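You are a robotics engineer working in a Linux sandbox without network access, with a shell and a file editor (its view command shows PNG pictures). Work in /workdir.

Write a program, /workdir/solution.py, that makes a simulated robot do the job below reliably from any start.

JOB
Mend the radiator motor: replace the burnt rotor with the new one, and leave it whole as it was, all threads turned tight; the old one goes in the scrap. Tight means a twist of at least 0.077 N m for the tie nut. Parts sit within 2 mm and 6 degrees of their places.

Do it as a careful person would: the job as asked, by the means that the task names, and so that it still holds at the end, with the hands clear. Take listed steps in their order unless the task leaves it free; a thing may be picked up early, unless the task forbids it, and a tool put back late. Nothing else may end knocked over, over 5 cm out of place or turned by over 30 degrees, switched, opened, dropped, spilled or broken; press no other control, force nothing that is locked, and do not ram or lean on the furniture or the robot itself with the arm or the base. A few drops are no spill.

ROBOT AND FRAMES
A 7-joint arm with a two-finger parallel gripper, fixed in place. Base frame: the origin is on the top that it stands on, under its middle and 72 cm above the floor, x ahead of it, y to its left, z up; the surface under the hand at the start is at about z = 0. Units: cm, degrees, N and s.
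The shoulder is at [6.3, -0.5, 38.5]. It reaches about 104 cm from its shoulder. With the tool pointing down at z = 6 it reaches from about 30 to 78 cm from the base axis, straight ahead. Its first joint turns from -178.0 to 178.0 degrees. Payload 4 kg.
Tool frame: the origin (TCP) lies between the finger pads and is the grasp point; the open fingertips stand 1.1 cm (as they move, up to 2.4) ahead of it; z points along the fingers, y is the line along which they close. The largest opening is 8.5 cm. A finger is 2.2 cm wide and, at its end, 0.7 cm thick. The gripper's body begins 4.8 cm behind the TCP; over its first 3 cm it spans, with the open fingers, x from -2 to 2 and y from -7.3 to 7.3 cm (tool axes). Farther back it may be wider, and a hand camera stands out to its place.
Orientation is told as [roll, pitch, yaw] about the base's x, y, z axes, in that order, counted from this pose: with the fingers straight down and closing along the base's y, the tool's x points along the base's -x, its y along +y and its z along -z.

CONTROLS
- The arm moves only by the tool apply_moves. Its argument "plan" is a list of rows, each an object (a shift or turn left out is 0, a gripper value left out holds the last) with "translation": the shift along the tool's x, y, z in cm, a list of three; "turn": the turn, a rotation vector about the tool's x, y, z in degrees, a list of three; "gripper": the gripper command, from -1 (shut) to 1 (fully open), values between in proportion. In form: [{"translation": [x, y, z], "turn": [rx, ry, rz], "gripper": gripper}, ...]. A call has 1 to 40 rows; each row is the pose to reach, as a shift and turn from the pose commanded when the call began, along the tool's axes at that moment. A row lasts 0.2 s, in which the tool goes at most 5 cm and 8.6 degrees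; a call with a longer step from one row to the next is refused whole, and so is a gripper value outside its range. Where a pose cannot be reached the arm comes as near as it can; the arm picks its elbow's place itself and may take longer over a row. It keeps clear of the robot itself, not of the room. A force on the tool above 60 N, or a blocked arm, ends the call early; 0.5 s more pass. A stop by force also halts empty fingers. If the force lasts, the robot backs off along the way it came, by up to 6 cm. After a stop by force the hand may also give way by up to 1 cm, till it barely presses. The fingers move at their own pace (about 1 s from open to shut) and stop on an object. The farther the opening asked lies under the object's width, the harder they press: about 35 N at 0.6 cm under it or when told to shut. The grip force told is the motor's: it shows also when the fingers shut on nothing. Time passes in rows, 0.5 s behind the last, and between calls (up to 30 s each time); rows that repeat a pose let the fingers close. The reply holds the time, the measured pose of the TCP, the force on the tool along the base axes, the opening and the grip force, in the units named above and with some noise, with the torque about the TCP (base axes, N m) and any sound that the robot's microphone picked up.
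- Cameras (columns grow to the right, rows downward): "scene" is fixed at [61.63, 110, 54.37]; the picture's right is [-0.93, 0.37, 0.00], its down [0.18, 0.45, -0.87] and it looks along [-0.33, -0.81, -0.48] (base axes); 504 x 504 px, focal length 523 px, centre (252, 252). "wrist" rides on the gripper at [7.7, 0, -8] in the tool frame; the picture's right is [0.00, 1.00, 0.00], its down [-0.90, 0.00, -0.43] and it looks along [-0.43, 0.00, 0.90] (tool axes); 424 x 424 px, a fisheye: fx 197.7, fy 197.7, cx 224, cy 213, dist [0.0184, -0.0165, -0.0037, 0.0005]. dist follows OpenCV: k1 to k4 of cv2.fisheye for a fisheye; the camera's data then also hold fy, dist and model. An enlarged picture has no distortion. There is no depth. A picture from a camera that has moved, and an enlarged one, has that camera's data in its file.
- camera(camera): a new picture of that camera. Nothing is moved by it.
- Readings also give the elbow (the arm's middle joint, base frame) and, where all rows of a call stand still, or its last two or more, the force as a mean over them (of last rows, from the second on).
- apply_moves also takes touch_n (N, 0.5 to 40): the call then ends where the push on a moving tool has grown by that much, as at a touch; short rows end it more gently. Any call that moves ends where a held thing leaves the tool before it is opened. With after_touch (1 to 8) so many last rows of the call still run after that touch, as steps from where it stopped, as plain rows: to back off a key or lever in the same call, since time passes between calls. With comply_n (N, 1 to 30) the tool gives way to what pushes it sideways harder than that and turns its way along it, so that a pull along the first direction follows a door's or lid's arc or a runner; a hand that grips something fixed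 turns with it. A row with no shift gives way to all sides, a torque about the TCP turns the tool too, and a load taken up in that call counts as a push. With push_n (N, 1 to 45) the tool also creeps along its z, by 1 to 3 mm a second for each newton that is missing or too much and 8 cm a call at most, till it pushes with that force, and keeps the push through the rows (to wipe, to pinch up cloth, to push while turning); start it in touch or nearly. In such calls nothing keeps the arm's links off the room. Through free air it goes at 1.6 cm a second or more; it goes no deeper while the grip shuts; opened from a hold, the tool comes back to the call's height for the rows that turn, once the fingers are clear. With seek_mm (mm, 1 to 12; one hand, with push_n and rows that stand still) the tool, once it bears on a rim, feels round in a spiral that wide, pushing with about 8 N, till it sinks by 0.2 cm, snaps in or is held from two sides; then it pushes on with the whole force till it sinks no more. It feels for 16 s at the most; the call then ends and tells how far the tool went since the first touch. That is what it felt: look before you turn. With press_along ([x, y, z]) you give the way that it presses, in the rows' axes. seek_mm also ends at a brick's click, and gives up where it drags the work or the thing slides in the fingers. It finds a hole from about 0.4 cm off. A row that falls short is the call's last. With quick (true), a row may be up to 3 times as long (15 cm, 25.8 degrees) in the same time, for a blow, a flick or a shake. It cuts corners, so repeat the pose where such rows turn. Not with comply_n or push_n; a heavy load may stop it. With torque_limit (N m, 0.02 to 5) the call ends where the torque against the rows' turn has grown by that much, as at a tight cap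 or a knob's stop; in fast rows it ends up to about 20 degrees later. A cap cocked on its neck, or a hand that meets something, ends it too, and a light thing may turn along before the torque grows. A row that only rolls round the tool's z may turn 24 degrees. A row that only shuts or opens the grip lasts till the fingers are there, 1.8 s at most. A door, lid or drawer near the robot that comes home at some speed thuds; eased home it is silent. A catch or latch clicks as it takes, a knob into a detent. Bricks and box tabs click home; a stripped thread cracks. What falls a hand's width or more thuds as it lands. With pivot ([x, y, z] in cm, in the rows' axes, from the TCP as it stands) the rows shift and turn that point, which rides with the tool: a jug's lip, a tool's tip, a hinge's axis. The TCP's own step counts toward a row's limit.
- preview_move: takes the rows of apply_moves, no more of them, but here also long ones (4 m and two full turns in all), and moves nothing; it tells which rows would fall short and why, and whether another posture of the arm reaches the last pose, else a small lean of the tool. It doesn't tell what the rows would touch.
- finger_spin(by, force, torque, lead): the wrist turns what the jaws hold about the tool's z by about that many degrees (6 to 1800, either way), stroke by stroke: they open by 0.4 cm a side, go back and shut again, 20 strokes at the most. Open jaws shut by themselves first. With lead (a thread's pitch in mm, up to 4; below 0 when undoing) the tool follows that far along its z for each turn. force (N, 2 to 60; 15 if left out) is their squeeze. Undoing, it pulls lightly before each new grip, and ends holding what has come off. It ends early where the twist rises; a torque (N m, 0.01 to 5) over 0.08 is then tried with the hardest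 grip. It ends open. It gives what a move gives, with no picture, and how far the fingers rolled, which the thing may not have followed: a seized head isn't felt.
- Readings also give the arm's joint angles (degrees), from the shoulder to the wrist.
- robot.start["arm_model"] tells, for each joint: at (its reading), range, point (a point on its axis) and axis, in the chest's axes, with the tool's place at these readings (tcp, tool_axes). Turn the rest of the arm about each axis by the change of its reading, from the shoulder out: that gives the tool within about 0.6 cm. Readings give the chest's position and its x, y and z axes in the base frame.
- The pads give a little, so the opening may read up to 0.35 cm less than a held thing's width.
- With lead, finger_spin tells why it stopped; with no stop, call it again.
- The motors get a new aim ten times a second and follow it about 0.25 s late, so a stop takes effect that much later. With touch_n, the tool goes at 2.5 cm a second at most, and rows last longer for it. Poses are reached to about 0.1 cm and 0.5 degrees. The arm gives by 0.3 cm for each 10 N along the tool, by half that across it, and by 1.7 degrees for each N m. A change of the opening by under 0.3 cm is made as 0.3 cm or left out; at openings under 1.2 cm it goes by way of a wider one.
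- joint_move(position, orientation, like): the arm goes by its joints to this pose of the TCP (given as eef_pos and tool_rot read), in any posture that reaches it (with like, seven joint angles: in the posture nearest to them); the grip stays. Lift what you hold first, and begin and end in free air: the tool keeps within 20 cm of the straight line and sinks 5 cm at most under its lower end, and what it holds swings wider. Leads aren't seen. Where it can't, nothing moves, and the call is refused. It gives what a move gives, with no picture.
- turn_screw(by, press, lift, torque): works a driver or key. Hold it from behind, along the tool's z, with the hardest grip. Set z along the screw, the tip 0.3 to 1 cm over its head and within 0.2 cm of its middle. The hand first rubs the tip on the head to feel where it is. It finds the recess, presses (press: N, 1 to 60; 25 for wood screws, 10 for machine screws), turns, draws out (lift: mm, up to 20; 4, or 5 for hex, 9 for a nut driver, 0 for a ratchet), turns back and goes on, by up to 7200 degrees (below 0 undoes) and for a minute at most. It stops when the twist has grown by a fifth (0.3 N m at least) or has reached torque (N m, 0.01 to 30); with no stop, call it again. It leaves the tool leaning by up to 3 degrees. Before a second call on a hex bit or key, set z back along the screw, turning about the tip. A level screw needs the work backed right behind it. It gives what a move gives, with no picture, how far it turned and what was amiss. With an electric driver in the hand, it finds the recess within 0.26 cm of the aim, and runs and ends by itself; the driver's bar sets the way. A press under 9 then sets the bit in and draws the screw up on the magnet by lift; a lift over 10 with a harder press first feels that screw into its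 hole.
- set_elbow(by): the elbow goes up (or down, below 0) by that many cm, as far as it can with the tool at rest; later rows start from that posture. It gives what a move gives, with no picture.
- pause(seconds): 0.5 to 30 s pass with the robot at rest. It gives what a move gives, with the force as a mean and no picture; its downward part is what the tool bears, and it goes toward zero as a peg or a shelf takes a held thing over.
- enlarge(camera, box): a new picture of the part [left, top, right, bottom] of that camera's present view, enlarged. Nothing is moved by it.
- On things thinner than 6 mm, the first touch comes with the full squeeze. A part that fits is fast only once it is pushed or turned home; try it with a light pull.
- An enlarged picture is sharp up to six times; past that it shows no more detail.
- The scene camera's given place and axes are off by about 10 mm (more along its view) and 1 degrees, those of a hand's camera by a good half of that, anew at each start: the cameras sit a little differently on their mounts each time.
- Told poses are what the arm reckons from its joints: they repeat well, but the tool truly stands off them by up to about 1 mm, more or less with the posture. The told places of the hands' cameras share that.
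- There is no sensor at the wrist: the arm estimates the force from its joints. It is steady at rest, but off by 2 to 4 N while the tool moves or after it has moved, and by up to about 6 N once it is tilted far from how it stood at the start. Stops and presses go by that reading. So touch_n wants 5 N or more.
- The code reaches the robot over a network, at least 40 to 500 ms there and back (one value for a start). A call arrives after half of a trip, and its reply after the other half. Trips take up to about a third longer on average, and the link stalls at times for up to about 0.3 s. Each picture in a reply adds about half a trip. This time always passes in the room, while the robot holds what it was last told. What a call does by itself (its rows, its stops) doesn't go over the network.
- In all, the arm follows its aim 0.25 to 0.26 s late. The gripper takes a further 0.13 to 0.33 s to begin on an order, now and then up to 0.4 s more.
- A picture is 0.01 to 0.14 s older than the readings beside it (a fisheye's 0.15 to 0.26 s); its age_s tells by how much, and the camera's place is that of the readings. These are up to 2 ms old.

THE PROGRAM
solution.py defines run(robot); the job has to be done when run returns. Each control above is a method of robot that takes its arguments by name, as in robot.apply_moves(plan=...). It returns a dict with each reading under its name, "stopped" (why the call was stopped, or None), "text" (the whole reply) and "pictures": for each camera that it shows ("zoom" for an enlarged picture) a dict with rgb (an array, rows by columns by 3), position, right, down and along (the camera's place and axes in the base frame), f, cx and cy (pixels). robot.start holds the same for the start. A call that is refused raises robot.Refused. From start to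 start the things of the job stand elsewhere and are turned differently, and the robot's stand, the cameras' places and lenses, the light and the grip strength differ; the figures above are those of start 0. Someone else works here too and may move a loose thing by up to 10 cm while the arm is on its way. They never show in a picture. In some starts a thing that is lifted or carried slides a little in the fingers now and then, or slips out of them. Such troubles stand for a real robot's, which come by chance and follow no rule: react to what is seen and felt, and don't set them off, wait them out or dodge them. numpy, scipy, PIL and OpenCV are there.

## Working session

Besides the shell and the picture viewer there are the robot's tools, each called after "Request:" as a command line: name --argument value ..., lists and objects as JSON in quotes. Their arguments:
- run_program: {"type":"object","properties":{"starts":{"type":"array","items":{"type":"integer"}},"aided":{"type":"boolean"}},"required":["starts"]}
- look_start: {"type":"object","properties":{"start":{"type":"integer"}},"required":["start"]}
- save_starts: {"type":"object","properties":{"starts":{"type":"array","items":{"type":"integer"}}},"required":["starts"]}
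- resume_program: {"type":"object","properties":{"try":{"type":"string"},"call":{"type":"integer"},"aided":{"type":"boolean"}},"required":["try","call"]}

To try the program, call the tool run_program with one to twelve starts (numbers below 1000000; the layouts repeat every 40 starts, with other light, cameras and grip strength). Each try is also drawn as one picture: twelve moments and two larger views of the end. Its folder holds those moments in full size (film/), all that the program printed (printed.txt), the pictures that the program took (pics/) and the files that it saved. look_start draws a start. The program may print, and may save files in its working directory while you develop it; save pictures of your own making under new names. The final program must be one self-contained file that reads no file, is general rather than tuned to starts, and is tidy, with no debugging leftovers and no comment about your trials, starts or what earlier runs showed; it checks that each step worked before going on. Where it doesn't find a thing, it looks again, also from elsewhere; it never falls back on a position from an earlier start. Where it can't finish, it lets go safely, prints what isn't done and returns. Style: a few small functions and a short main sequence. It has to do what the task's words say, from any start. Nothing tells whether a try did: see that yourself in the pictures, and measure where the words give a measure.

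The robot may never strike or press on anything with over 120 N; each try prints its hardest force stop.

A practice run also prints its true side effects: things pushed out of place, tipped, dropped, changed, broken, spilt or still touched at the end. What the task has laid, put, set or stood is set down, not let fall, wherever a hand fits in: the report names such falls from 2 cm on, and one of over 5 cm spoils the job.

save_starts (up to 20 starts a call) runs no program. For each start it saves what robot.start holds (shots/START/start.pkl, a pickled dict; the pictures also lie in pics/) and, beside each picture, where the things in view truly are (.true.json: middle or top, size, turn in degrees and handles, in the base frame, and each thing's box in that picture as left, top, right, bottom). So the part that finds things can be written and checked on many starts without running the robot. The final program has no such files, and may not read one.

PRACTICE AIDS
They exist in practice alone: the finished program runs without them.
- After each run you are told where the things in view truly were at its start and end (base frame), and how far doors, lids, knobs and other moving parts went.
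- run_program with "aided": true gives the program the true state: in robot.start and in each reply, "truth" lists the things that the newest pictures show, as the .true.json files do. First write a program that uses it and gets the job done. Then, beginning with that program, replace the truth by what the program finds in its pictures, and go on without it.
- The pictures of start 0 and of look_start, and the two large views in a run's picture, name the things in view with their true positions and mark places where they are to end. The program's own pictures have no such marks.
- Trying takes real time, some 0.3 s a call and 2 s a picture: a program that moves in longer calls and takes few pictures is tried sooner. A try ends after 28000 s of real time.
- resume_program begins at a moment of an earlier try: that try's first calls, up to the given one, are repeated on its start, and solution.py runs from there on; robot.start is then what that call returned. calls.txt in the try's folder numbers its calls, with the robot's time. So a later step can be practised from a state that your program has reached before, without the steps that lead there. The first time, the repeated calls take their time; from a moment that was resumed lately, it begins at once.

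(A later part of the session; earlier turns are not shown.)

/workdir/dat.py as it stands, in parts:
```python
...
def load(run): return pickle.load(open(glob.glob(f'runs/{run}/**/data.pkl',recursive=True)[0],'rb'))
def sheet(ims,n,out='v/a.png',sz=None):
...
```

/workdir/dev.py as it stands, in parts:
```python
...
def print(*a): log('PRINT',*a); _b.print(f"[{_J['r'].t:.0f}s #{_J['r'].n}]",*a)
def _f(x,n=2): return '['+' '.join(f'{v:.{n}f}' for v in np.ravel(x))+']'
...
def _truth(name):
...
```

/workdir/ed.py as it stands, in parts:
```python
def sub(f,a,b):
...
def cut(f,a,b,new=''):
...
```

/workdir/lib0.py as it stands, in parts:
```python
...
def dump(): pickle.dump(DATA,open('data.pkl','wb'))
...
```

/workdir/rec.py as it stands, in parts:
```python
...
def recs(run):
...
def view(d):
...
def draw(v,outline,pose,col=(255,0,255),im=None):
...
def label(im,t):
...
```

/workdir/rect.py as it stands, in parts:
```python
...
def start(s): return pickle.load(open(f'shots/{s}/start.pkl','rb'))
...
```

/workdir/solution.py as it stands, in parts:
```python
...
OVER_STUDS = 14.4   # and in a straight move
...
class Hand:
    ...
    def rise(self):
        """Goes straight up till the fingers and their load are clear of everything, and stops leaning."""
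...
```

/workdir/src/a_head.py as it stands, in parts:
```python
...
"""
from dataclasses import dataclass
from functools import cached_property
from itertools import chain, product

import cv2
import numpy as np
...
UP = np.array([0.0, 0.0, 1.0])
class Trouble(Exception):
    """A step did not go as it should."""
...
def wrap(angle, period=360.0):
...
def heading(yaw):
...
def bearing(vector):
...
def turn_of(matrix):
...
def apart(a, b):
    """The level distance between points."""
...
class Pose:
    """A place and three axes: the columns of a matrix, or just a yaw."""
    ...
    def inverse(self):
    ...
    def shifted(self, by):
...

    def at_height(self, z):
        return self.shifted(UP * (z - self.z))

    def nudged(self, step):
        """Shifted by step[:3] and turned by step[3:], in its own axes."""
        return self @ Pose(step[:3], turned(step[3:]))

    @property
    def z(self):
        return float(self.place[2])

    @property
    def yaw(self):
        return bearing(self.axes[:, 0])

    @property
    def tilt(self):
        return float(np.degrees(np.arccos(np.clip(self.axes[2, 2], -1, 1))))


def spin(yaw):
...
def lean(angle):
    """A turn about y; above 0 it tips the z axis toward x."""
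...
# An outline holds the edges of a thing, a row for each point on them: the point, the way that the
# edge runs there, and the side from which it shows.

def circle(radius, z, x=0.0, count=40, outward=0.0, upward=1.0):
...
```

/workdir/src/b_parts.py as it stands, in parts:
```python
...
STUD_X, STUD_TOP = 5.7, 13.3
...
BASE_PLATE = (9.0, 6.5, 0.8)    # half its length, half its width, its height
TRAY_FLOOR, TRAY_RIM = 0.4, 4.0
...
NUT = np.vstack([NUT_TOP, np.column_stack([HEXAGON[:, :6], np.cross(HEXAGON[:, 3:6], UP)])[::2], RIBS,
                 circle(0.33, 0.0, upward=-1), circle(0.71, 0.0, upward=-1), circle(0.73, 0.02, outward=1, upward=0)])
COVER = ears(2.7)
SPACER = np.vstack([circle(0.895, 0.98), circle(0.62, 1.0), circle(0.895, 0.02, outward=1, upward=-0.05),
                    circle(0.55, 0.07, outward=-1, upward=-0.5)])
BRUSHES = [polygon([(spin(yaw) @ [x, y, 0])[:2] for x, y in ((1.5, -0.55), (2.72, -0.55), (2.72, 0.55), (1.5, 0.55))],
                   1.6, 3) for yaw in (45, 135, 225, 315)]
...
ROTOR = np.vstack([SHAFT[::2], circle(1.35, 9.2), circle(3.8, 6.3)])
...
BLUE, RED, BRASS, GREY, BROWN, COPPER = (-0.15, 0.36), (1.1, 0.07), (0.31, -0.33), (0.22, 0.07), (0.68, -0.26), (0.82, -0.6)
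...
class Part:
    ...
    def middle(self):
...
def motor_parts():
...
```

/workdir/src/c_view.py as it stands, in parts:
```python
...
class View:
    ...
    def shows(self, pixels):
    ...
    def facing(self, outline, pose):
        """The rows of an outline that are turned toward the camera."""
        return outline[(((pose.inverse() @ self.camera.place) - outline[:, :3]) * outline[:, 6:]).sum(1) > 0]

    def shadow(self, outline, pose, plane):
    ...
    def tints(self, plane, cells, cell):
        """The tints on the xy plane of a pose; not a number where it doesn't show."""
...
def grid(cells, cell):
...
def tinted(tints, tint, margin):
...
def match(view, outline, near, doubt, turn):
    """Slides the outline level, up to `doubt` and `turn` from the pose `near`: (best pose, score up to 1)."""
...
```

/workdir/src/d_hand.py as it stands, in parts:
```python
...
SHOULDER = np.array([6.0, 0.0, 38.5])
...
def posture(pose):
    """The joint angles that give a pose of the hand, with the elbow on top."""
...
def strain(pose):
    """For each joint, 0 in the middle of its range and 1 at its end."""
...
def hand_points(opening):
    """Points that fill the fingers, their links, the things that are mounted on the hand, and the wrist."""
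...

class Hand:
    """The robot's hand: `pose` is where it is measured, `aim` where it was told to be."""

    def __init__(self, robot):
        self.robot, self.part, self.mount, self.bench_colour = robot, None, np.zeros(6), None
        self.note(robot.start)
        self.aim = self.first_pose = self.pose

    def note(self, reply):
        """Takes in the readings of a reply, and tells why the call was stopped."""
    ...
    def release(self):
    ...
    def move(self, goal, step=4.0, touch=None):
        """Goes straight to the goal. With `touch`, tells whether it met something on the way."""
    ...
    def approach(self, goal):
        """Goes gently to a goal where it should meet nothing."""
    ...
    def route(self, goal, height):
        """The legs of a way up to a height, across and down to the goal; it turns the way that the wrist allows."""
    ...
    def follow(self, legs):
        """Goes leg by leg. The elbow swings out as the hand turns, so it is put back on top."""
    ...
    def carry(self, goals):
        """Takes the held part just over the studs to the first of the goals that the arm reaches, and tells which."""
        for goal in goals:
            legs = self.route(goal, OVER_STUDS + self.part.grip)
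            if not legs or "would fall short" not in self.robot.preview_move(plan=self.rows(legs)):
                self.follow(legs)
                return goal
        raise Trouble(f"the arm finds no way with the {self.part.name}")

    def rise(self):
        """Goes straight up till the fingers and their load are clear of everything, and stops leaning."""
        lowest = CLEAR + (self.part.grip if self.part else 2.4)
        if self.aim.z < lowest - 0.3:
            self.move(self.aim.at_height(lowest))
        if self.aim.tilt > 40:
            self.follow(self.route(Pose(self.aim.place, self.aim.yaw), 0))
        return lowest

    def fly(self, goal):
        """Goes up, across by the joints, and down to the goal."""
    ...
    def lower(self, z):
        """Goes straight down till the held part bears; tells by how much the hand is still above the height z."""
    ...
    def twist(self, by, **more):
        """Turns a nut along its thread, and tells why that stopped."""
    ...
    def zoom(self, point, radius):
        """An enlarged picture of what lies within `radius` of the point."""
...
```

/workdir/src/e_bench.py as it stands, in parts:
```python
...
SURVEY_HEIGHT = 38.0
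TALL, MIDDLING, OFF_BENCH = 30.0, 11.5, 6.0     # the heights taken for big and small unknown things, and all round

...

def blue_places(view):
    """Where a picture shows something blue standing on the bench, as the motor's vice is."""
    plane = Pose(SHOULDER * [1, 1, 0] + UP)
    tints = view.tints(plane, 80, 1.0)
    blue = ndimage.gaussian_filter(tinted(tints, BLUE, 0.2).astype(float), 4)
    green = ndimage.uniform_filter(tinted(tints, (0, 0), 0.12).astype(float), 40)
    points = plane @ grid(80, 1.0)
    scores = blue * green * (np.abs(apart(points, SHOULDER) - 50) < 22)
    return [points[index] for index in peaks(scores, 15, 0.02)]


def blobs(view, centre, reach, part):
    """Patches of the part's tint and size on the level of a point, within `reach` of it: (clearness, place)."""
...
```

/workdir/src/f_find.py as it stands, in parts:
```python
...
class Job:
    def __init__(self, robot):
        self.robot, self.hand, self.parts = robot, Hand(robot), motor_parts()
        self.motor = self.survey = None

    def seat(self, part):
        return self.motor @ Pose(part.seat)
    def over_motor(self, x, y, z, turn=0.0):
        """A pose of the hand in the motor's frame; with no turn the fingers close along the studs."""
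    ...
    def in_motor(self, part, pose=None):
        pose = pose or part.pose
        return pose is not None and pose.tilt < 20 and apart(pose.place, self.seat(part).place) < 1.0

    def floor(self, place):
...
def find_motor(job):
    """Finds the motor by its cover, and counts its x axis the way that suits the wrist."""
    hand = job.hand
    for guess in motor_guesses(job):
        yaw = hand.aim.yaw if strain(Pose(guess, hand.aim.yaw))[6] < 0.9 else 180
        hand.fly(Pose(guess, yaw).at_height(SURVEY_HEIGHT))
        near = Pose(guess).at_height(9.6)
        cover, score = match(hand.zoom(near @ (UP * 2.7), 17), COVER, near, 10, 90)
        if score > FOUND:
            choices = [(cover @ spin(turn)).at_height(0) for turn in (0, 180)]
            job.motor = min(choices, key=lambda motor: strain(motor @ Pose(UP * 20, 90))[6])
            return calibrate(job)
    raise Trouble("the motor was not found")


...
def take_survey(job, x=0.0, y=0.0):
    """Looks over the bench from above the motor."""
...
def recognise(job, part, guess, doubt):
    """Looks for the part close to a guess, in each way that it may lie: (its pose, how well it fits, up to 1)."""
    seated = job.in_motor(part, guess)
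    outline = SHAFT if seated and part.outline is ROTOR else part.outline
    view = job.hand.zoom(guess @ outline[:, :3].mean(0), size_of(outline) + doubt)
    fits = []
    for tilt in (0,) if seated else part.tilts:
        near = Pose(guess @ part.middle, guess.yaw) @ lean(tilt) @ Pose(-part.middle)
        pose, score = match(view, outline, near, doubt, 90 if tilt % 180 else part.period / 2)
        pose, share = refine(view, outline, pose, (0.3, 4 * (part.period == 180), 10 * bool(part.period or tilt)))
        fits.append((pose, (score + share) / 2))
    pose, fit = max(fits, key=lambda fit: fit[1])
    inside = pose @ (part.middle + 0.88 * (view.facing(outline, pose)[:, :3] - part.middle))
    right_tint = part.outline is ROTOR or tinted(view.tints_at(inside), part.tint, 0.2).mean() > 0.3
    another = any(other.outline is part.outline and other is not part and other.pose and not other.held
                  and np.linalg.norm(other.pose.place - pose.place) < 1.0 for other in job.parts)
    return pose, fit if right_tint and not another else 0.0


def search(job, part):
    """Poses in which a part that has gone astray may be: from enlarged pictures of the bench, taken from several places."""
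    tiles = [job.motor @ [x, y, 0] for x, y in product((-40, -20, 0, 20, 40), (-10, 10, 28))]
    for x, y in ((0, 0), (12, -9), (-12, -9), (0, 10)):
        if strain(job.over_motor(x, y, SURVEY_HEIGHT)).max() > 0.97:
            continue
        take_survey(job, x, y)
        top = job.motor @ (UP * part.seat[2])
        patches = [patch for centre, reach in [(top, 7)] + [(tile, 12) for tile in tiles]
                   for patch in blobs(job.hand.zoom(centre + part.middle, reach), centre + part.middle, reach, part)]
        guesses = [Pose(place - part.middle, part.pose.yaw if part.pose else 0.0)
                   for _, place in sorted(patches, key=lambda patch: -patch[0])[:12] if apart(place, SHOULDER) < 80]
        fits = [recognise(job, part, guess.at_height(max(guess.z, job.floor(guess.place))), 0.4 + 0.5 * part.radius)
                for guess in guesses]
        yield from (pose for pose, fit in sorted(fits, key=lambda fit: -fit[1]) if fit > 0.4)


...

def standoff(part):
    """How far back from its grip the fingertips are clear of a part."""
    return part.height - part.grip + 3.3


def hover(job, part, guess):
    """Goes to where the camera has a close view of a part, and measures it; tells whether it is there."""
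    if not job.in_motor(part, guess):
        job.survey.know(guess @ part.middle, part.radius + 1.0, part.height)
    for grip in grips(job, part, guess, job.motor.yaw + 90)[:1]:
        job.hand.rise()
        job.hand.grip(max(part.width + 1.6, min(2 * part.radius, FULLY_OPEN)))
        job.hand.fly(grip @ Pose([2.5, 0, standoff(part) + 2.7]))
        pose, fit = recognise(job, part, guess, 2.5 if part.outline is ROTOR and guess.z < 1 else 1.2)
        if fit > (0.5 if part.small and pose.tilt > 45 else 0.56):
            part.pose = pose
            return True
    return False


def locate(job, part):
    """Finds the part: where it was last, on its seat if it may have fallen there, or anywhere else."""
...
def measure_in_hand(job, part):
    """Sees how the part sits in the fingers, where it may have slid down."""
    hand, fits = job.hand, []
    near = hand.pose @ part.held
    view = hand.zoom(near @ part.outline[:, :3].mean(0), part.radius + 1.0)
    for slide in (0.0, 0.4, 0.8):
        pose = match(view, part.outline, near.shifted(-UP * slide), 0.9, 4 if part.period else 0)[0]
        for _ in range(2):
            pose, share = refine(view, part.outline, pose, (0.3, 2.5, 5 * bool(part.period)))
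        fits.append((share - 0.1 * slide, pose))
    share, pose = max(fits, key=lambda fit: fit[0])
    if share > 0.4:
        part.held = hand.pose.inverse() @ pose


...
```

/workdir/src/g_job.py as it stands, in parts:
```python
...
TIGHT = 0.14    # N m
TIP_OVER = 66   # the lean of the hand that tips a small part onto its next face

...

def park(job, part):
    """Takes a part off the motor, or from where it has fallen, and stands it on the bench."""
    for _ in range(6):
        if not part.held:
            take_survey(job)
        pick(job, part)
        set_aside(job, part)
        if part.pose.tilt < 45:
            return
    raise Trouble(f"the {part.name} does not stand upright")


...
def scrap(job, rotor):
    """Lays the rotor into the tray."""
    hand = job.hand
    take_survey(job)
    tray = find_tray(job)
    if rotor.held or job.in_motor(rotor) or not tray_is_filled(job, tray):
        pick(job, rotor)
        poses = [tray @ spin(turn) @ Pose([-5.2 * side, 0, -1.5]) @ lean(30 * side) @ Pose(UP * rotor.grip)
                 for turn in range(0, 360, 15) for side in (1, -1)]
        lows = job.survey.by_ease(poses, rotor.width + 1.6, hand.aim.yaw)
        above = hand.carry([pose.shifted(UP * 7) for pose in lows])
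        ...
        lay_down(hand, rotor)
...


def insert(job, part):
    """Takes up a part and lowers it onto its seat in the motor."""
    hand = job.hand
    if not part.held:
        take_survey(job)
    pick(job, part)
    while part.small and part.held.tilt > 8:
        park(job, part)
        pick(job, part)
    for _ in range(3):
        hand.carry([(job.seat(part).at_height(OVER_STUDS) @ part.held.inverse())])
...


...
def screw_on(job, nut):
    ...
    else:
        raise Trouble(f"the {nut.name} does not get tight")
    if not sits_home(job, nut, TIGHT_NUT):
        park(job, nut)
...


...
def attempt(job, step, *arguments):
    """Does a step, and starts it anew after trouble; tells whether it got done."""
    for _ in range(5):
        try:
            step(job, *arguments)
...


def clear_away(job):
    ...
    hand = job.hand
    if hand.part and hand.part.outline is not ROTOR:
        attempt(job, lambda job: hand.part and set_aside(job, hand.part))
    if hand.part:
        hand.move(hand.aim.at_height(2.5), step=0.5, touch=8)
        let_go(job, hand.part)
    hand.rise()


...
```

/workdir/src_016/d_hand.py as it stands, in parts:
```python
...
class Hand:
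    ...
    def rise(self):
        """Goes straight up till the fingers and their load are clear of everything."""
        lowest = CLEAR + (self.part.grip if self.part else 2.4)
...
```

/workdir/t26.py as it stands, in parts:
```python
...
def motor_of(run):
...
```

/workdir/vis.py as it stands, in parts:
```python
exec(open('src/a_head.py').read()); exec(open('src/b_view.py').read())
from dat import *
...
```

```bash
cd /workdir && cat ed.py && cp -r src src_024 && cat > p1.py <<'E'
from ed import *
sub('src/a_head.py','''# edge runs there, and the side from which it shows.''','''# edge runs there, and the side from which it shows. A side much longer than 1 marks a line on a round
# wall, which shows only where the view grazes it.''')
sub('src/b_parts.py','''SPACER = np.vstack([circle(0.895, 0.98), circle(0.62, 1.0), circle(0.895, 0.02, outward=1, upward=-0.05),
                    circle(0.55, 0.07, outward=-1, upward=-0.5)])
''','''WALL = [[*heading(yaw)[:2] * 0.9, z, *UP, *heading(yaw) * 7]
        for yaw in range(0, 360, 10) for z in np.linspace(0.15, 0.85, 7)]
SPACER = np.vstack([circle(0.895, 0.98), circle(0.62, 1.0), circle(0.895, 0.02, outward=1, upward=-0.05),
                    circle(0.895, 0.98, outward=1, upward=0), circle(0.55, 0.07, outward=-1, upward=-0.5), WALL])
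''')
sub('src/b_parts.py','''    @property
    def small(self):
        return self.radius < 1.0
''','''    @property
    def small(self):
        return self.radius < 1.0

    def rest(self, tilt):
        """The height of its middle over what it rests on."""
        return (self.width if on_side(tilt) else self.height) / 2


def on_side(tilt):
    return 45 < abs(tilt) < 135
''')
sub('src/c_view.py','''        return outline[(((pose.inverse() @ self.camera.place) - outline[:, :3]) * outline[:, 6:]).sum(1) > 0]
''','''        sight = (pose.inverse() @ self.camera.place) - outline[:, :3]
        slant = (sight * outline[:, 6:]).sum(1) / np.linalg.norm(np.cross(sight, outline[:, 3:6]), axis=1)
        return outline[(slant > 0) & (slant < 1.2)]
''')
sub('src/f_find.py','''        return pose is not None and pose.tilt < 20 and apart(pose.place, self.seat(part).place) < 1.0
''','''        return pose is not None and pose.tilt < 20 and pose.z > 1.1 and apart(pose.place, self.seat(part).place) < 1.0
''')
sub('src/f_find.py','''    fits = []
    for tilt in (0,) if seated else part.tilts:
        near = Pose(guess @ part.middle, guess.yaw) @ lean(tilt) @ Pose(-part.middle)
        pose, score = match(view, outline, near, doubt, 90 if tilt % 180 else part.period / 2)
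''','''    middle, fits = Pose(guess @ part.middle, guess.yaw), []
    floor = max(middle.z - part.rest(guess.tilt), job.floor(middle.place))
    for tilt in (0,) if seated else part.tilts:
        near = middle.at_height(floor + part.rest(tilt)) @ lean(tilt) @ Pose(-part.middle)
        pose, score = match(view, outline, near, doubt, 90 if on_side(tilt) else part.period / 2)
''')
sub('src/f_find.py','''        fits = [recognise(job, part, guess.at_height(max(guess.z, job.floor(guess.place))), 0.4 + 0.5 * part.radius)
                for guess in guesses]
''','''        fits = [recognise(job, part, guess, 0.4 + 0.5 * part.radius) for guess in guesses]
''')
sub('src/f_find.py','''    """Sees how the part sits in the fingers, where it may have slid down."""''','''    """Sees how the part sits in the fingers. It may have slid down, which a small one shows by its place alone."""''')
sub('src/f_find.py','''    for slide in (0.0, 0.4, 0.8):''','''    for slide in (0.0, 0.3, 0.6):''')
sub('src/f_find.py','''(0.3, 2.5, 5 * bool(part.period)))
        fits.append((share - 0.1 * slide, pose))
    share, pose = max(fits, key=lambda fit: fit[0])
''','''(0.3 * (not part.small), 2.5, 5 * bool(part.period)))
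        oddness = 0.1 * slide + part.small * (0.2 * slide + apart(pose @ part.middle, near @ part.middle))
        fits.append((share - oddness, share, pose))
    _, share, pose = max(fits, key=lambda fit: fit[0])
''')
E
python p1.py && cat > t28.py <<'E'
# re-run recognise offline on the recorded small-part pictures
from rec import *
import re,sys,types
from multiprocessing import Pool
from t26 import motor_of
def collect():
    L=[]
    for r in sorted(glob.glob('runs/02[0-9]*')):
        run=r[5:]
        try: m=motor_of(run); D=recs(run)
        except Exception: continue
        bench=None
        for d in D:
            if d['who'].startswith('look'): bench=view(d).bench_colour
            if 'recognise' not in d['who'] or not d['fits'] or d['fits'][0][1] not in('tie nut','white spacer'): continue
            f=d['fits'][0]
            L.append(dict(run=run,n=d['n'],name=f[1],near=(f[2],f[3]),doubt=f[7][0],m=(m.place,m.axes),bench=bench,pic={**d['pic'],'rgb':cv2.imencode('.png',d['pic']['rgb'])[1]},mount=d['mount'],w=d['w'],p=d['p'],rot=d['rot'],
              truth=[t for t in d['truth'] if t['name']==f[1] and 'centre' in t],far='search' in d['who']))
    pickle.dump(L,open('recog.pkl','wb'))
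def one(d,show=False):
    d={**d,'pic':{**d['pic'],'rgb':cv2.imdecode(d['pic']['rgb'],1)}}
    d['hand']=Pose(d['p'],Rotation.from_euler('xyz',d['rot'],degrees=True).as_matrix())
    v=view(d); v.bench_colour=d['bench']
    job=Job.__new__(Job); job.parts=motor_parts(); job.motor=Pose(*d['m']); job.hand=types.SimpleNamespace(zoom=lambda *a:v)
    near=Pose(*d['near']); part=job.parts[3] if d['name']!='tie nut' else min(job.parts[:2],key=lambda p:apart(job.seat(p).place,near.place))
    pose,fit=recognise(job,part,near,d['doubt'])
    if show: return label(draw(v,v.facing(part.outline,pose),pose),f"{d['run'][1:3]}.{d['run'][9:]}#{d['n']} {fit:.2f} t{pose.tilt:.0f}")
    c=pose@part.middle
    t=min(d['truth'],key=lambda t:np.linalg.norm(c-t['centre'])) if d['truth'] else None
    there=t is not None and any(apart(near.place,u['centre'])<d['doubt']+0.2 for u in d['truth'])
    err=c-t['centre'] if t else np.full(3,99.)
    return [fit,pose.tilt,there,t['tilt'] if t else -1,*err]
if __name__=='__main__':
    if 'c' in sys.argv[1:]: collect()
    L=pickle.load(open('recog.pkl','rb')); R=np.array(Pool(2).map(one,L),float); np.save('recog.npy',R)
    for name in('tie nut','white spacer'):
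      for far in(False,True):
        m=np.array([d['name']==name and d['far']==far for d in L]); r=R[m]
        hit=np.linalg.norm(r[:,4:],axis=1)<1.2; side=(r[:,3]>45)&(r[:,3]<135); ok=hit&((r[:,1]>45)==side if name!='tie nut' else abs(r[:,1]-r[:,3])<45)
        q=lambda x:np.percentile(x,[0,5,50,95,100]).round(2) if len(x) else ''
        print(name,'far' if far else 'near',len(r),'| up',(ok&~side).sum(),q(r[ok&~side,0]),'| side',(ok&side).sum(),q(r[ok&side,0]),'| wrong tilt',(hit&~ok).sum(),q(r[hit&~ok,0]),'| false',(~hit).sum(),np.sort(r[~hit,0])[::-1][:8].round(2),(r[~hit,0]>.4).sum())
        if not far: print('    err mean',r[ok,4:].mean(0).round(2),'std',r[ok,4:].std(0).round(2))
E
time python t28.py c
```

```text
def sub(f,a,b):
    s=open(f).read(); assert a in s,(f,a); open(f,'w').write(s.replace(a,b))
def cut(f,a,b,new=''):
    s=open(f).read(); i=s.index(a); j=s.index(b,i); open(f,'w').write(s[:i]+new+s[j:])
tie nut near 650 | up 455 [0.   0.82 0.88 0.91 0.93] | side 47 [0.   0.   0.74 0.86 0.87] | wrong tilt 1 [0.39 0.39 0.39 0.39 0.39] | false 147 [0.69 0.68 0.67 0.67 0.67 0.67 0.65 0.65] 45
    err mean [ 0.04 -0.01  0.01] std [0.1  0.09 0.12]
tie nut far 0 | up 0  | side 0  | wrong tilt 0  | false 0 [] 0
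white spacer near 251 | up 115 [0.71 0.75 0.86 0.9  0.91] | side 0  | wrong tilt 0  | false 136 [0.72 0.61 0.58 0.57 0.56 0.54 0.54 0.54] 64
    err mean [ 0.02 -0.02 -0.04] std [0.1  0.09 0.13]
white spacer far 0 | up 0  | side 0  | wrong tilt 0  | false 0 [] 0
real	1m36.594s
user	2m43.596s
sys	0m1.634s
```

```bash
cd /workdir && sed -i "s/d\['far'\]==far/(d['p'][2]>30)==far/" t28.py && cat > t29.py <<'E'
from t28 import *
L=pickle.load(open('recog.pkl','rb')); R=np.load('recog.npy')
hit=np.linalg.norm(R[:,4:],axis=1)<1.2; far=np.array([d['p'][2]>30 for d in L]); nut=np.array([d['name']=='tie nut' for d in L])
for n in(1,0):
  for f in(0,1):
    m=(nut==n)&(far==f); print('nut' if n else 'spacer','far' if f else 'near','true',np.sort(R[m&hit,0])[:14].round(2),'false',np.sort(R[m&~hit,0])[::-1][:8].round(2))
idx=[i for n in(1,0) for i in np.argsort(-R[:,0]*(~hit&(nut==n)))[:20:2][:6]]+[i for i in np.argsort(R[:,0]+~hit*9)[:6]]
sheet([one(L[i],True) for i in idx],6,sz=200)
E
python t29.py
```

```text
nut near true [0.   0.72 0.73 0.78 0.78 0.78 0.8  0.8  0.8  0.81 0.81 0.81 0.81 0.81] false [0. 0. 0. 0. 0. 0. 0. 0.]
nut far true [0.   0.   0.   0.   0.   0.   0.   0.   0.   0.39 0.51 0.54 0.56 0.61] false [0.69 0.68 0.67 0.67 0.67 0.67 0.65 0.65]
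spacer near true [0.73 0.76 0.78 0.78 0.79 0.8  0.8  0.8  0.81 0.81 0.81 0.81 0.81 0.81] false [0.31 0.   0.   0.   0.   0.   0.   0.  ]
spacer far true [0.71 0.72 0.72 0.74 0.75 0.75 0.76 0.77 0.77 0.78 0.79 0.79] false [0.72 0.61 0.58 0.57 0.56 0.54 0.54 0.54]
```

View /workdir/v/a.png

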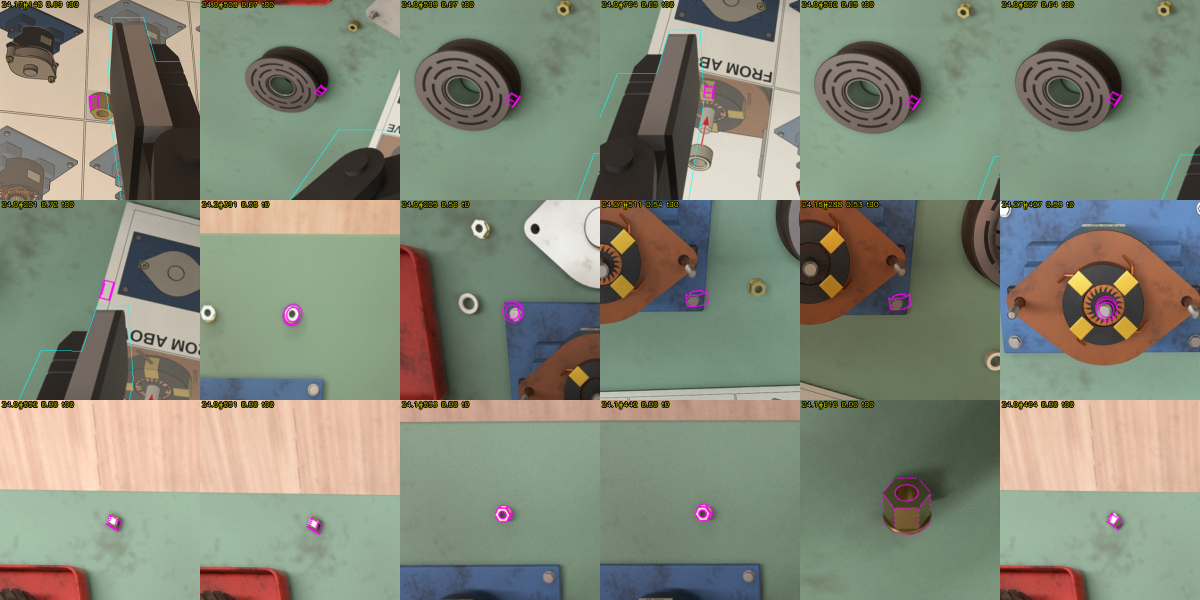

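```bash
cd /workdir && cat > p2.py <<'E'
from ed import *
# ---- head
sub('src/a_head.py','''from dataclasses import dataclass
''','''from contextlib import suppress
from copy import deepcopy
from dataclasses import dataclass
''')
# ---- hand
sub('src/d_hand.py','''        """Goes straight up till the fingers and their load are clear of everything, and stops leaning."""''','''        """Goes straight up till the fingers and their load are clear of everything."""''')
sub('src/d_hand.py','''        if self.aim.tilt > 40:
            self.follow(self.route(Pose(self.aim.place, self.aim.yaw), 0))
''','')
sub('src/d_hand.py','''        raise Trouble(f"the arm finds no way with the {self.part.name}")''','''        raise Trouble(f"there is no place within reach for the {self.part.name}")''')
sub('src/d_hand.py','''class Hand:
''','''def swept_points(opening):
    """Points that the hand fills as it grips, backs out and looks at a part."""
    return np.vstack([hand_points(opening) + way for way in ([0, 0, 0], [0, 0, 2], [2.5, 0, 4.3])])


class Hand:
''')
# ---- bench
cut('src/e_bench.py','TALL, MIDDLING','def blue_places','''TALL, OFF_BENCH = 30.0, 6.0     # the most that an unknown thing is taken to stand, and the height taken beyond the bench
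MOTOR_COLUMNS = ((0, 4.6, 12.3), (0, 1.0, 13.8), (5.2, 2.8, 4.5), (4.5, 1.8, 12.3), (STUD_X, 0.4, STUD_TOP))  # x, r, top


class Survey:
    """The bench round the motor as a grid: where it is `bare`, the `heights` that things may have, and their `least`."""
    CELLS, CELL = 130, 0.4

    def __init__(self, view, motor):
        self.view, self.motor = view, motor
        self.points = motor @ grid(self.CELLS, self.CELL)
        self.tints = view.tints(motor, self.CELLS, self.CELL)
        self.bare = ndimage.binary_opening(tinted(self.tints, (0, 0), 0.11), iterations=2)
        if self.bare.mean() < 0.02:
            raise Trouble("the bench does not show")
        hull = cv2.convexHull(cv2.findNonZero(self.bare.astype(np.uint8)))
        bench = cv2.fillConvexPoly(np.zeros(self.bare.shape, np.uint8), hull, 1) > 0
        self.heights = np.where(bench, np.where(ndimage.binary_opening(bench & ~self.bare), TALL, 0.0), OFF_BENCH)
        self.heights[ndimage.binary_dilation(tinted(self.tints, RED, 0.45), iterations=2)] = TRAY_RIM + 0.5
        self.heights[self.shadow(motor.place, 7.3, STUD_TOP) | self.shadow(motor.place, 11.8, 0)] = BASE_PLATE[2]
        for (x, radius, height), side in product(MOTOR_COLUMNS, (1, -1)):
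            self.reserve(motor @ [side * x, 0, 0], radius, height)
        self.motor_heights = np.where(self.heights < TALL, self.heights, 0) * (apart(self.points, motor.place) < 8.5)
        self.least = np.zeros_like(self.heights)

    def shadow(self, place, radius, height):
        """The cells that something of this size hides."""
        eye = self.view.camera.place
        rays = [self.points + (eye - self.points) * z / eye[2] for z in np.linspace(0, height, 6)]
        return (np.min([apart(ray, place) for ray in rays], axis=0) < radius) & ~self.bare

    def know(self, place, radius, height):
        """Tells that what shows at a place is a thing of this size."""
        shadow = self.shadow(place, radius, height)
        self.heights[shadow] = np.maximum(self.motor_heights[shadow], height + 0.3)
        self.least[shadow & (self.motor_heights == 0)] = 0

    def size_up(self):
        """Takes unknown things to rise from their edges like a steep roof, and big ones to do so for sure."""
        unknown = self.heights == TALL
        inward, labels = ndimage.distance_transform_edt(unknown) * self.CELL, ndimage.label(unknown)[0]
        big = np.bincount(labels.ravel())[labels] * self.CELL ** 2 > 220
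        self.heights[unknown] = np.minimum(3.5 + 2.5 * inward[unknown], TALL)
        self.least = np.maximum(np.minimum(self.motor_heights, 9.3) - 1.0, big * (1.8 * inward - 1.5))

    def reserve(self, place, radius, height):
        taken = apart(self.points, place) < radius
        self.bare[taken] = False
        self.heights[taken] = np.maximum(self.heights[taken], height)

    def read(self, table, points):
        index = np.rint((self.motor.inverse() @ points)[..., :2] / self.CELL).astype(int)
        index = np.clip(index, -self.CELLS, self.CELLS) + self.CELLS
        return table[index[..., 0], index[..., 1]]

    def depths(self, heights, points):
        """How deep the points lie in things of these heights, or in a margin round them."""
        return np.maximum(self.read(ndimage.maximum_filter(heights, 5), points) - points[..., 2], 0)

    def by_ease(self, poses, opening, cost):
        """Those poses of the hand that the arm reaches and that leave it room; the roomiest and cheapest first."""
        points, costs = swept_points(opening), {}
        for pose in poses:
            strains = np.maximum(strain(pose), strain(pose.at_height(max(pose.z, 20) + 6)))
            filled = pose @ points
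            if strains.max() < 0.97 and strains[6] < 0.9 and (filled[:, 2] > self.read(self.least, filled)).all():
                crowding = 0.05 * self.depths(self.heights, filled).sum() + 3 * self.depths(self.motor_heights, filled).max()
                costs[pose] = crowding + (strains ** 4).sum() + cost(pose)
        return sorted(costs, key=costs.get)

    def free_spots(self, part, stance, held, start):
        """Poses of the hand that set a part down with room to take it up again, the nearest to the pose `start` first.

        `stance` is the pose of the hand over a spot at the origin, `held` that of the part in the hand.
        """
        spots = self.points[::3, self.CELLS - 54:self.CELLS + 55:3].reshape(-1, 3)
        spots = spots[(apart(spots, self.motor.place) < 40) & (np.abs(apart(spots, SHOULDER) - 49.5) < 16.5)]
        room = ndimage.distance_transform_edt(self.bare) * self.CELL
        hand = np.vstack([pose @ swept_points(part.width + 2) for pose in (stance, Pose(UP * part.grip))])
        footprint = np.vstack([stance @ held @ part.outline[::3, :3], hand[hand[:, 2] < 1.5]])
        worths = {}
        for facing in (spin(start.yaw + turn) for turn in range(-150, 181, 30)):
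            margin = self.read(room, spots[:, None] + facing @ footprint).min(1)
            free, margin = spots[margin > 0.8], margin[margin > 0.8]
            crowding = self.depths(self.heights, free[:, None] + facing @ hand[hand[:, 2] < TALL][::2]).sum(1)
            worth = np.minimum(margin, 2.5) - 0.12 * apart(free, start.place) - 0.1 * crowding
            for index in np.argsort(-worth)[:40]:
                pose = (facing @ stance).shifted(free[index])
                if strain(pose).max() < 0.88:
                    worths[pose] = worth[index] - 0.008 * abs(posture(pose)[6] - posture(start)[6])
                    break
        return sorted(worths, key=worths.get, reverse=True)


''')
# ---- find
sub('src/f_find.py','''        self.motor = self.survey = None
''','''        self.motor = self.survey = None
        self.bumped = []    # grips on the way to which the hand met something
''')
sub('src/f_find.py','''    return pose, fit if right_tint and not another else 0.0
''','''    return pose, 0.0 if another else fit if right_tint else fit - 0.2
''')
cut('src/f_find.py','def search','def standoff','''def sightings(job, part):
    """What looks like the part in enlarged pictures of the motor's top and of the bench: (merit, pose)."""
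    tiles = [(job.motor @ [x, y, 0], 12) for x, y in product((-40, -20, 0, 20, 40), (-10, 10, 28))]
    patches = [patch for centre, reach in [(job.motor @ (UP * part.seat[2]), 7)] + tiles
               for patch in blobs(job.hand.zoom(centre + part.middle, reach), centre + part.middle, reach, part)]
    for _, place in sorted(patches, key=itemgetter(0), reverse=True)[:12]:
        if apart(place, SHOULDER) < 80:
            pose, fit = recognise(job, part, Pose(place - part.middle), 0.4 + 0.5 * part.radius)
            clutter = 1 - job.survey.read(job.survey.bare, pose.place + circle(2.2, 0)[:, :3]).mean()
            yield fit - 0.3 * part.small * clutter, pose


def search(job, part):
    """Poses in which a part that has gone astray may be, as seen from several places; the doubtful ones come last."""
    doubtful = []
    for x, y in ((0, 0), (12, -9), (-12, -9), (0, 10)):
        if strain(job.over_motor(x, y, SURVEY_HEIGHT)).max() < 0.97:
            take_survey(job, x, y)
            seen = sorted(sightings(job, part), key=itemgetter(0), reverse=True)
            yield from (pose for merit, pose in seen if merit > 0.56)
            doubtful += [(merit, pose) for merit, pose in seen if 0.25 < merit <= 0.56]
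    take_survey(job)
    yield from (pose for _, pose in sorted(doubtful, key=itemgetter(0), reverse=True)[:8])


def grips(job, part, pose, yaw):
    """The poses of the hand in which it can take a part at this pose, the easiest and nearest to this yaw first."""
    def cost(grip):
        turns_it_over = bool(part.period) and on_side(pose.tilt) and grip.axes[:, 0] @ pose.axes[:, 2] > 0
        bumps = sum(apart(grip.place, other.place) < 2 and np.linalg.norm(turn_of(grip.axes.T @ other.axes)) < 10
                    for other in job.bumped)
        slant = abs(grip.tilt - 28 * (pose.tilt > 45))
        return 0.25 * slant + 0.006 * abs(wrap(grip.yaw - yaw)) + 6 * turns_it_over + 20 * bumps

    if job.in_motor(part, pose):
        turn = wrap(pose.yaw - job.motor.yaw, part.period) if part.period else 0.0
        return [Pose(pose @ (UP * part.grip), job.motor.yaw + 90 + turn)]
    return job.survey.by_ease((small_grips if part.small else big_grips)(part, pose), part.width + 1.6, cost)


def big_grips(part, pose):
    for turn, angle in product(range(0, 360, int(part.period) or 20), (0, 10, 18) if part.outline is ROTOR else (0,)):
        yield pose @ Pose(UP * (part.grip - 1.5), 90 + turn) @ lean(angle) @ Pose(UP * (1.5 + 0.02 * angle))


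def small_grips(part, pose):
    """Grips from above, or leaning: to get past something, or to tip an upset part over afterwards."""
    floor = max((pose @ part.middle)[2] - part.rest(pose.tilt), 0)
    first, step = (bearing(pose.axes[:, 2]), 180) if on_side(pose.tilt) else (pose.yaw + 90, int(part.period) or 20)
    for turn, angle in product(range(0, 360, step), (0, -15, -28)):
        grip = Pose(pose @ part.middle, first + turn) @ lean(angle) @ Pose([-0.02 * angle, 0, 2.4])
        yield grip.shifted(UP * (floor + 0.28 - (grip @ [-1.1, 0, -2.4])[2]))


''')
sub('src/a_head.py','''from itertools import chain, product
''','''from itertools import chain, product
from operator import itemgetter
''')
sub('src/f_find.py','''        job.hand.fly(grip @ Pose([2.5, 0, standoff(part) + 2.7]))
''','''        job.bumped.append(grip)
        job.hand.fly(grip @ Pose([2.5, 0, standoff(part) + 2.7]))
        job.bumped.pop()
''')
sub('src/f_find.py','''        if fit > (0.5 if part.small and pose.tilt > 45 else 0.56):''','''        if fit > 0.55:''')
sub('src/f_find.py','''max(fits, key=lambda fit: fit[1])''','''max(fits, key=itemgetter(1))''')
sub('src/f_find.py','''max(fits, key=lambda fit: fit[0])''','''max(fits, key=itemgetter(0))''')
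# ---- job
cut('src/g_job.py','TIP_OVER =','def park','''TIP_OVER = 38   # the lean of the hand that tips an upset part onto its next face


def straddle(job, part):
    """Finds the part and brings the open fingers round it."""
    hand = job.hand
    locate(job, part)
    for grip in grips(job, part, part.pose, hand.aim.yaw)[:1]:
        above = grip @ Pose(UP * standoff(part))
        job.bumped.append(grip)
        if abs(wrap(grip.yaw - hand.aim.yaw)) > 35 or abs(grip.tilt - hand.aim.tilt) > 5:
            hand.fly(above)
        hand.grip(part.width + 1.6)
        hand.approach(above)
        hand.approach(grip)
        return job.bumped.pop()
    raise Trouble(f"the hand can't get at the {part.name}")


def take_hold(job, part):
    """Closes the fingers on a part; a nut on its stud is turned off it."""
    hand = job.hand
    for _ in range(7):
        straddle(job, part)
        if part.outline is not NUT or not job.in_motor(part):
            return hand.grip(0)
        stopped = hand.twist(-1800)
        part.pose = hand.pose @ Pose(-UP * part.grip, -90)
        if "still held" in stopped:
            return
    raise Trouble(f"the {part.name} does not come off")


def pick(job, part):
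    """Takes hold of a part and lifts it free."""
    hand = job.hand
    if hand.part is part:
        return
    take_hold(job, part)
    if abs(hand.opening - part.width) > 0.35:
        raise Trouble(f"the fingers did not close on the {part.name}")
    if part.period != 180 and part.pose.tilt < 45:
        part.pose = part.pose @ spin(wrap((part.pose.inverse() @ hand.pose).yaw - 90))
    hand.part, part.held = part, hand.pose.inverse() @ part.pose
    lift = max(part.entry + 0.6 - part.pose.z, 0.5) if job.in_motor(part) else 3.5 if part.outline is ROTOR else 0.5
    if hand.move(hand.aim.shifted(UP * lift), step=0.5, touch=25):
        raise Trouble(f"the {part.name} is stuck")


def let_go(job, part):
    hand = job.hand
    hand.release()
    hand.grip(part.width + 1.6)
    hand.move(hand.aim @ Pose(UP * standoff(part)), step=0.8)


def stance_for(part):
    """The pose of the hand that sets the held part down at the origin: as it stood, or tipped over if it was upset."""
    points = part.held @ [[x, y, z] for x, y, _ in part.outline[:, :3] for z in (0, part.height)]
    stance = Pose([0, 0, 0], part.held.axes.T)
    if part.pose.tilt > 45:
        stance, points = lean(TIP_OVER), np.vstack([points, [1.15, 0, -2.8]])
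    stance = spin(-stance.yaw) @ stance
    return stance.shifted(-(stance @ part.held @ part.middle) * [1, 1, 0] - UP * (stance @ points)[:, 2].min())


def spots_for(job, part):
    """Where the hand can set the held part down, and still leave room for bigger ones that are to come off."""
    survey = deepcopy(job.survey)
    *loose_parts, burnt_rotor, _ = job.parts
    for other in loose_parts:
        if job.in_motor(burnt_rotor) and job.in_motor(other) and other.radius > part.radius + 1:
            grip = Pose(UP * other.grip)
            for spot in survey.free_spots(other, grip, grip.inverse() @ spin(-90), job.over_motor(0, 0, 17))[:1]:
                survey.reserve(spot.place, other.radius - 0.5, other.height)
    return survey.free_spots(part, stance_for(part), part.held, job.hand.aim)


def set_aside(job, part):
    """Sets the held part down on the bench, and looks at it there."""
    hand = job.hand
    above = hand.carry([spot.shifted(UP * 2.5) for spot in spots_for(job, part)])
    if hand.lower(above.z - 2.5) > 1.0:
        raise Trouble(f"something is under the {part.name}")
    let_go(job, part)
    part.pose = Pose(part.pose @ part.middle, part.pose.yaw).at_height(0)
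    locate(job, part)


''')
sub('src/g_job.py','''job.survey.by_ease(poses, rotor.width + 1.6, hand.aim.yaw)''','''job.survey.by_ease(poses, rotor.width + 1.6, lambda pose: 0.006 * abs(wrap(pose.yaw - hand.aim.yaw)))''')
sub('src/g_job.py','''def insert(job, part):
    """Takes up a part and lowers it onto its seat in the motor."""
    hand = job.hand
    if not part.held:
        take_survey(job)
    pick(job, part)
    while part.small and part.held.tilt > 8:
        park(job, part)
        pick(job, part)
''','''def pick_squarely(job, part):
    """Picks a part; a small one that can only be taken askew is first stood in the open."""
    for _ in range(4):
        if not part.held:
            take_survey(job)
        pick(job, part)
        if not part.small or part.held.tilt < 10:
            return
        park(job, part)
    raise Trouble(f"the {part.name} can't be taken squarely")


def insert(job, part):
    """Takes up a part and lowers it onto its seat in the motor."""
    hand = job.hand
    pick_squarely(job, part)
''')
cut('src/g_job.py','''    hand = job.hand
    if nut.held or not job.in_motor(nut) or nut.pose.z < 1:''','''    else:
        raise Trouble(f"the {nut.name} does not get tight")''','''    hand, stops = job.hand, 0
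    for _ in range(10):
        if job.in_motor(nut) and not nut.held:
            straddle(job, nut)
        if nut.held or not job.in_motor(nut):
            insert(job, nut)
            hand.release()
            stops = 0
        stops += "twist" in hand.twist(180 if stops else 1800, torque=TIGHT)
        nut.pose = nut.pose.at_height(hand.pose.z - nut.grip)
        if stops == 2:
            break
''')
sub('src/g_job.py','''    if hand.part and hand.part.outline is not ROTOR:
        attempt(job, lambda job: hand.part and set_aside(job, hand.part))
''','''    if hand.part:
        with suppress(Trouble, job.robot.Refused):
            set_aside(job, hand.part)
''')
sub('src/g_job.py','''    for _ in range(5):
        try:''','''    for _ in range(6):
        try:''')
E
python p2.py && sh build.sh dev && python t28.py && python t26.py 024_start27:318 024_start18:183; cat devdrop.py x2.py | head -60
```

```text
1255 solution.py
tie nut near 459 | up 433 [0.78 0.83 0.88 0.91 0.93] | side 17 [0.68 0.72 0.82 0.86 0.87] | wrong tilt 0  | false 9 [ 0.25  0.22  0.21  0.19  0.06 -0.03 -0.11 -0.19] 0
    err mean [ 0.03 -0.02  0.02] std [0.09 0.08 0.03]
tie nut far 191 | up 22 [0.59 0.64 0.84 0.87 0.87] | side 30 [0.37 0.4  0.67 0.79 0.83] | wrong tilt 1 [0.39 0.39 0.39 0.39 0.39] | false 138 [0.69 0.68 0.67 0.67 0.67 0.67 0.65 0.65] 80
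white spacer near 114 | up 103 [0.73 0.8  0.86 0.9  0.91] | side 0  | wrong tilt 0  | false 11 [ 0.31 -0.03 -0.06 -0.09 -0.09 -0.12 -0.18 -0.19] 0
    err mean [ 0.04 -0.02 -0.  ] std [0.09 0.08 0.04]
white spacer far 137 | up 12 [0.71 0.71 0.76 0.79 0.79] | side 0  | wrong tilt 0  | false 125 [0.72 0.61 0.58 0.57 0.56 0.54 0.54 0.54] 78

# ---- practice only: let the held part fall at a random moment of a carry
import random as _random
_rng=_random.Random(int(_time.time()*1000)%100000)
_DROP={'left':None}
class _Dropper:
    def __init__(s,r): s.r=r; s.start=r.start; s.Refused=r.Refused
    def __getattr__(s,name): return getattr(s.r,name)
    def _armed(s): return _DROP['left'] is not None and 'job' in _J and _J['job'].hand.part is not None
    def _done(s):
        _DROP['left']=None
        s.r.apply_moves(plan=[{}]*4)
        r=dict(s.r.apply_moves(plan=[{'gripper':-1.0}]*2)); r['stopped']='the held thing left the tool (practice drop)'; return r
    def _open(s): return float(np.clip(2*(_J['job'].hand.part.width+1.5)/8.5-1,-1,1))
    def apply_moves(s,plan,**k):
        if not s._armed() or 'translation' not in plan[0] or 'push_n' in k: return s.r.apply_moves(plan=plan,**k)
        T=0.2*len(plan)
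        if _DROP['left']>T: _DROP['left']-=T; return s.r.apply_moves(plan=plan,**k)
        i=int(_DROP['left']/0.2); plan=[dict(p) for p in plan[:i+2]]
        for p in plan[i:]: p['gripper']=s._open()
        s.r.apply_moves(plan=plan); return s._done()
    def joint_move(s,position,orientation,like):
        if not s._armed(): return s.r.joint_move(position=position,orientation=orientation,like=like)
        T=3.0
        if _DROP['left']>T: _DROP['left']-=T; return s.r.joint_move(position=position,orientation=orientation,like=like)
        h=_J['job'].hand; way=(np.array(position)-h.aim.place)*_DROP['left']/T; n=max(2,int(np.linalg.norm(way)/1.6))
        sh=TURNED_OVER@(way@h.aim.axes); plan=[{'translation':(sh*(i+1)/n).tolist()} for i in range(n+1)]
        for p in plan[-2:]: p['gripper']=s._open()
        s.r.apply_moves(plan=plan); return s._done()
_TN={'first tie nut':'tie nut','second tie nut':'tie nut','spacer':'white spacer'}
def _true_of(job,part,avoid=()):
    T=[t for t in _truth(_TN.get(part.name,part.name)) if all(np.linalg.norm(np.array(t['centre'])-a)>0.5 for a in avoid)]
    return T[0] if T else None

def _run(robot):
    job=Job(robot); hand=job.hand
    scene=View(robot.start['pictures']['scene'])
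    p=hand.aim.place.copy(); p[2]=22
    view_yaw=bearing(p-scene.camera.place)
    hand.grip(2.8)
    for k,turn in enumerate((0,90,180,270)):
        try: hand.fly(Pose(p,view_yaw+turn))
        except Trouble as e: print(e); continue
        u,v=scene.pixels(p+UP*8); h=int(16/scene.pixel_size(p))
        robot.enlarge(camera='scene',box=[int(u-h),int(max(v-h,0)),int(u+h),int(max(v-h,0)+2*h)])
```

```bash
cd /workdir && cat > x3.py <<'E'

# ---- practice drill: let a part fall somewhere on a carry, then have the program fetch it
import random as _random
_TN={'first tie nut':'tie nut','second tie nut':'tie nut','spacer':'white spacer'}
def _where(job,part):
    job.robot.camera(camera='scene')
    T=_truth(_TN.get(part.name,part.name))
    T=[t for t in T if not any(o is not part and o.outline is part.outline and o.pose and np.linalg.norm(o.pose@o.middle-t['centre'])<0.6 for o in job.parts)]
    return f"{_f(job.motor.inverse()@T[0]['centre'],1)} t{T[0]['tilt']}" if T else 'unseen'
def _drill(job,part,rng,askew):
    hand=job.hand
    if not attempt(job,pick_squarely,part): return False
    t=rng.uniform(0.1,1); seat=job.seat(part).place
    goal=Pose(seat+(hand.aim.place-seat)*t,hand.aim.yaw).at_height(OVER_STUDS+part.grip)
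    if askew: goal=(hand.aim.shifted(UP*rng.uniform(2,5))@lean(rng.uniform(35,45)))
    hand.follow(hand.route(goal,goal.z))
    hand.release(); hand.grip(part.width+1.6); job.robot.pause(seconds=2)
    part.pose=Pose(part.pose.place,part.pose.yaw).at_height(0)
    hand.rise(); t0=job.robot.t; n0=job.robot.n; w=_where(job,part)
    ok=attempt(job,pick_squarely,part) and attempt(job,park,part)
    print('DRILL',part.name,f'#{n0}','askew' if askew else f't={t:.1f}',w,'OK' if ok else 'FAILED',f'{job.robot.t-t0:.0f}s')
    return ok
def _run(robot):
    job=Job(robot); rng=_random.Random(int(abs(robot.start['eef_pos'][0])*1000)+_SEED)
    n1,n2,cover,spacer,plate,burnt,new=job.parts
    if not(attempt(job,find_motor) and attempt(job,park,n1)): return
    for k in range(_N[0]):
        if not _drill(job,n1,rng,k%2==0): break
    if job.hand.part: return
    if not(attempt(job,park,n2) and attempt(job,park,cover) and attempt(job,park,spacer)): return
    for k in range(_N[1]):
        if not _drill(job,spacer,rng,k%2==0): break
    if job.hand.part: return
    for k in range(_N[2]):
        if not _drill(job,cover,rng,False): break
    if job.hand.part or not _N[3] or not attempt(job,park,plate): return
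    for k in range(_N[3]):
        if not _drill(job,plate,rng,False): break
    attempt(job,clear_away)
E
cat src/[a-z]_*.py dev.py x3.py > solution.py; echo "_SEED=1; _N=(4,3,1,1)" >> solution.py; python -c "import solution"
```

```text
(no output)
```

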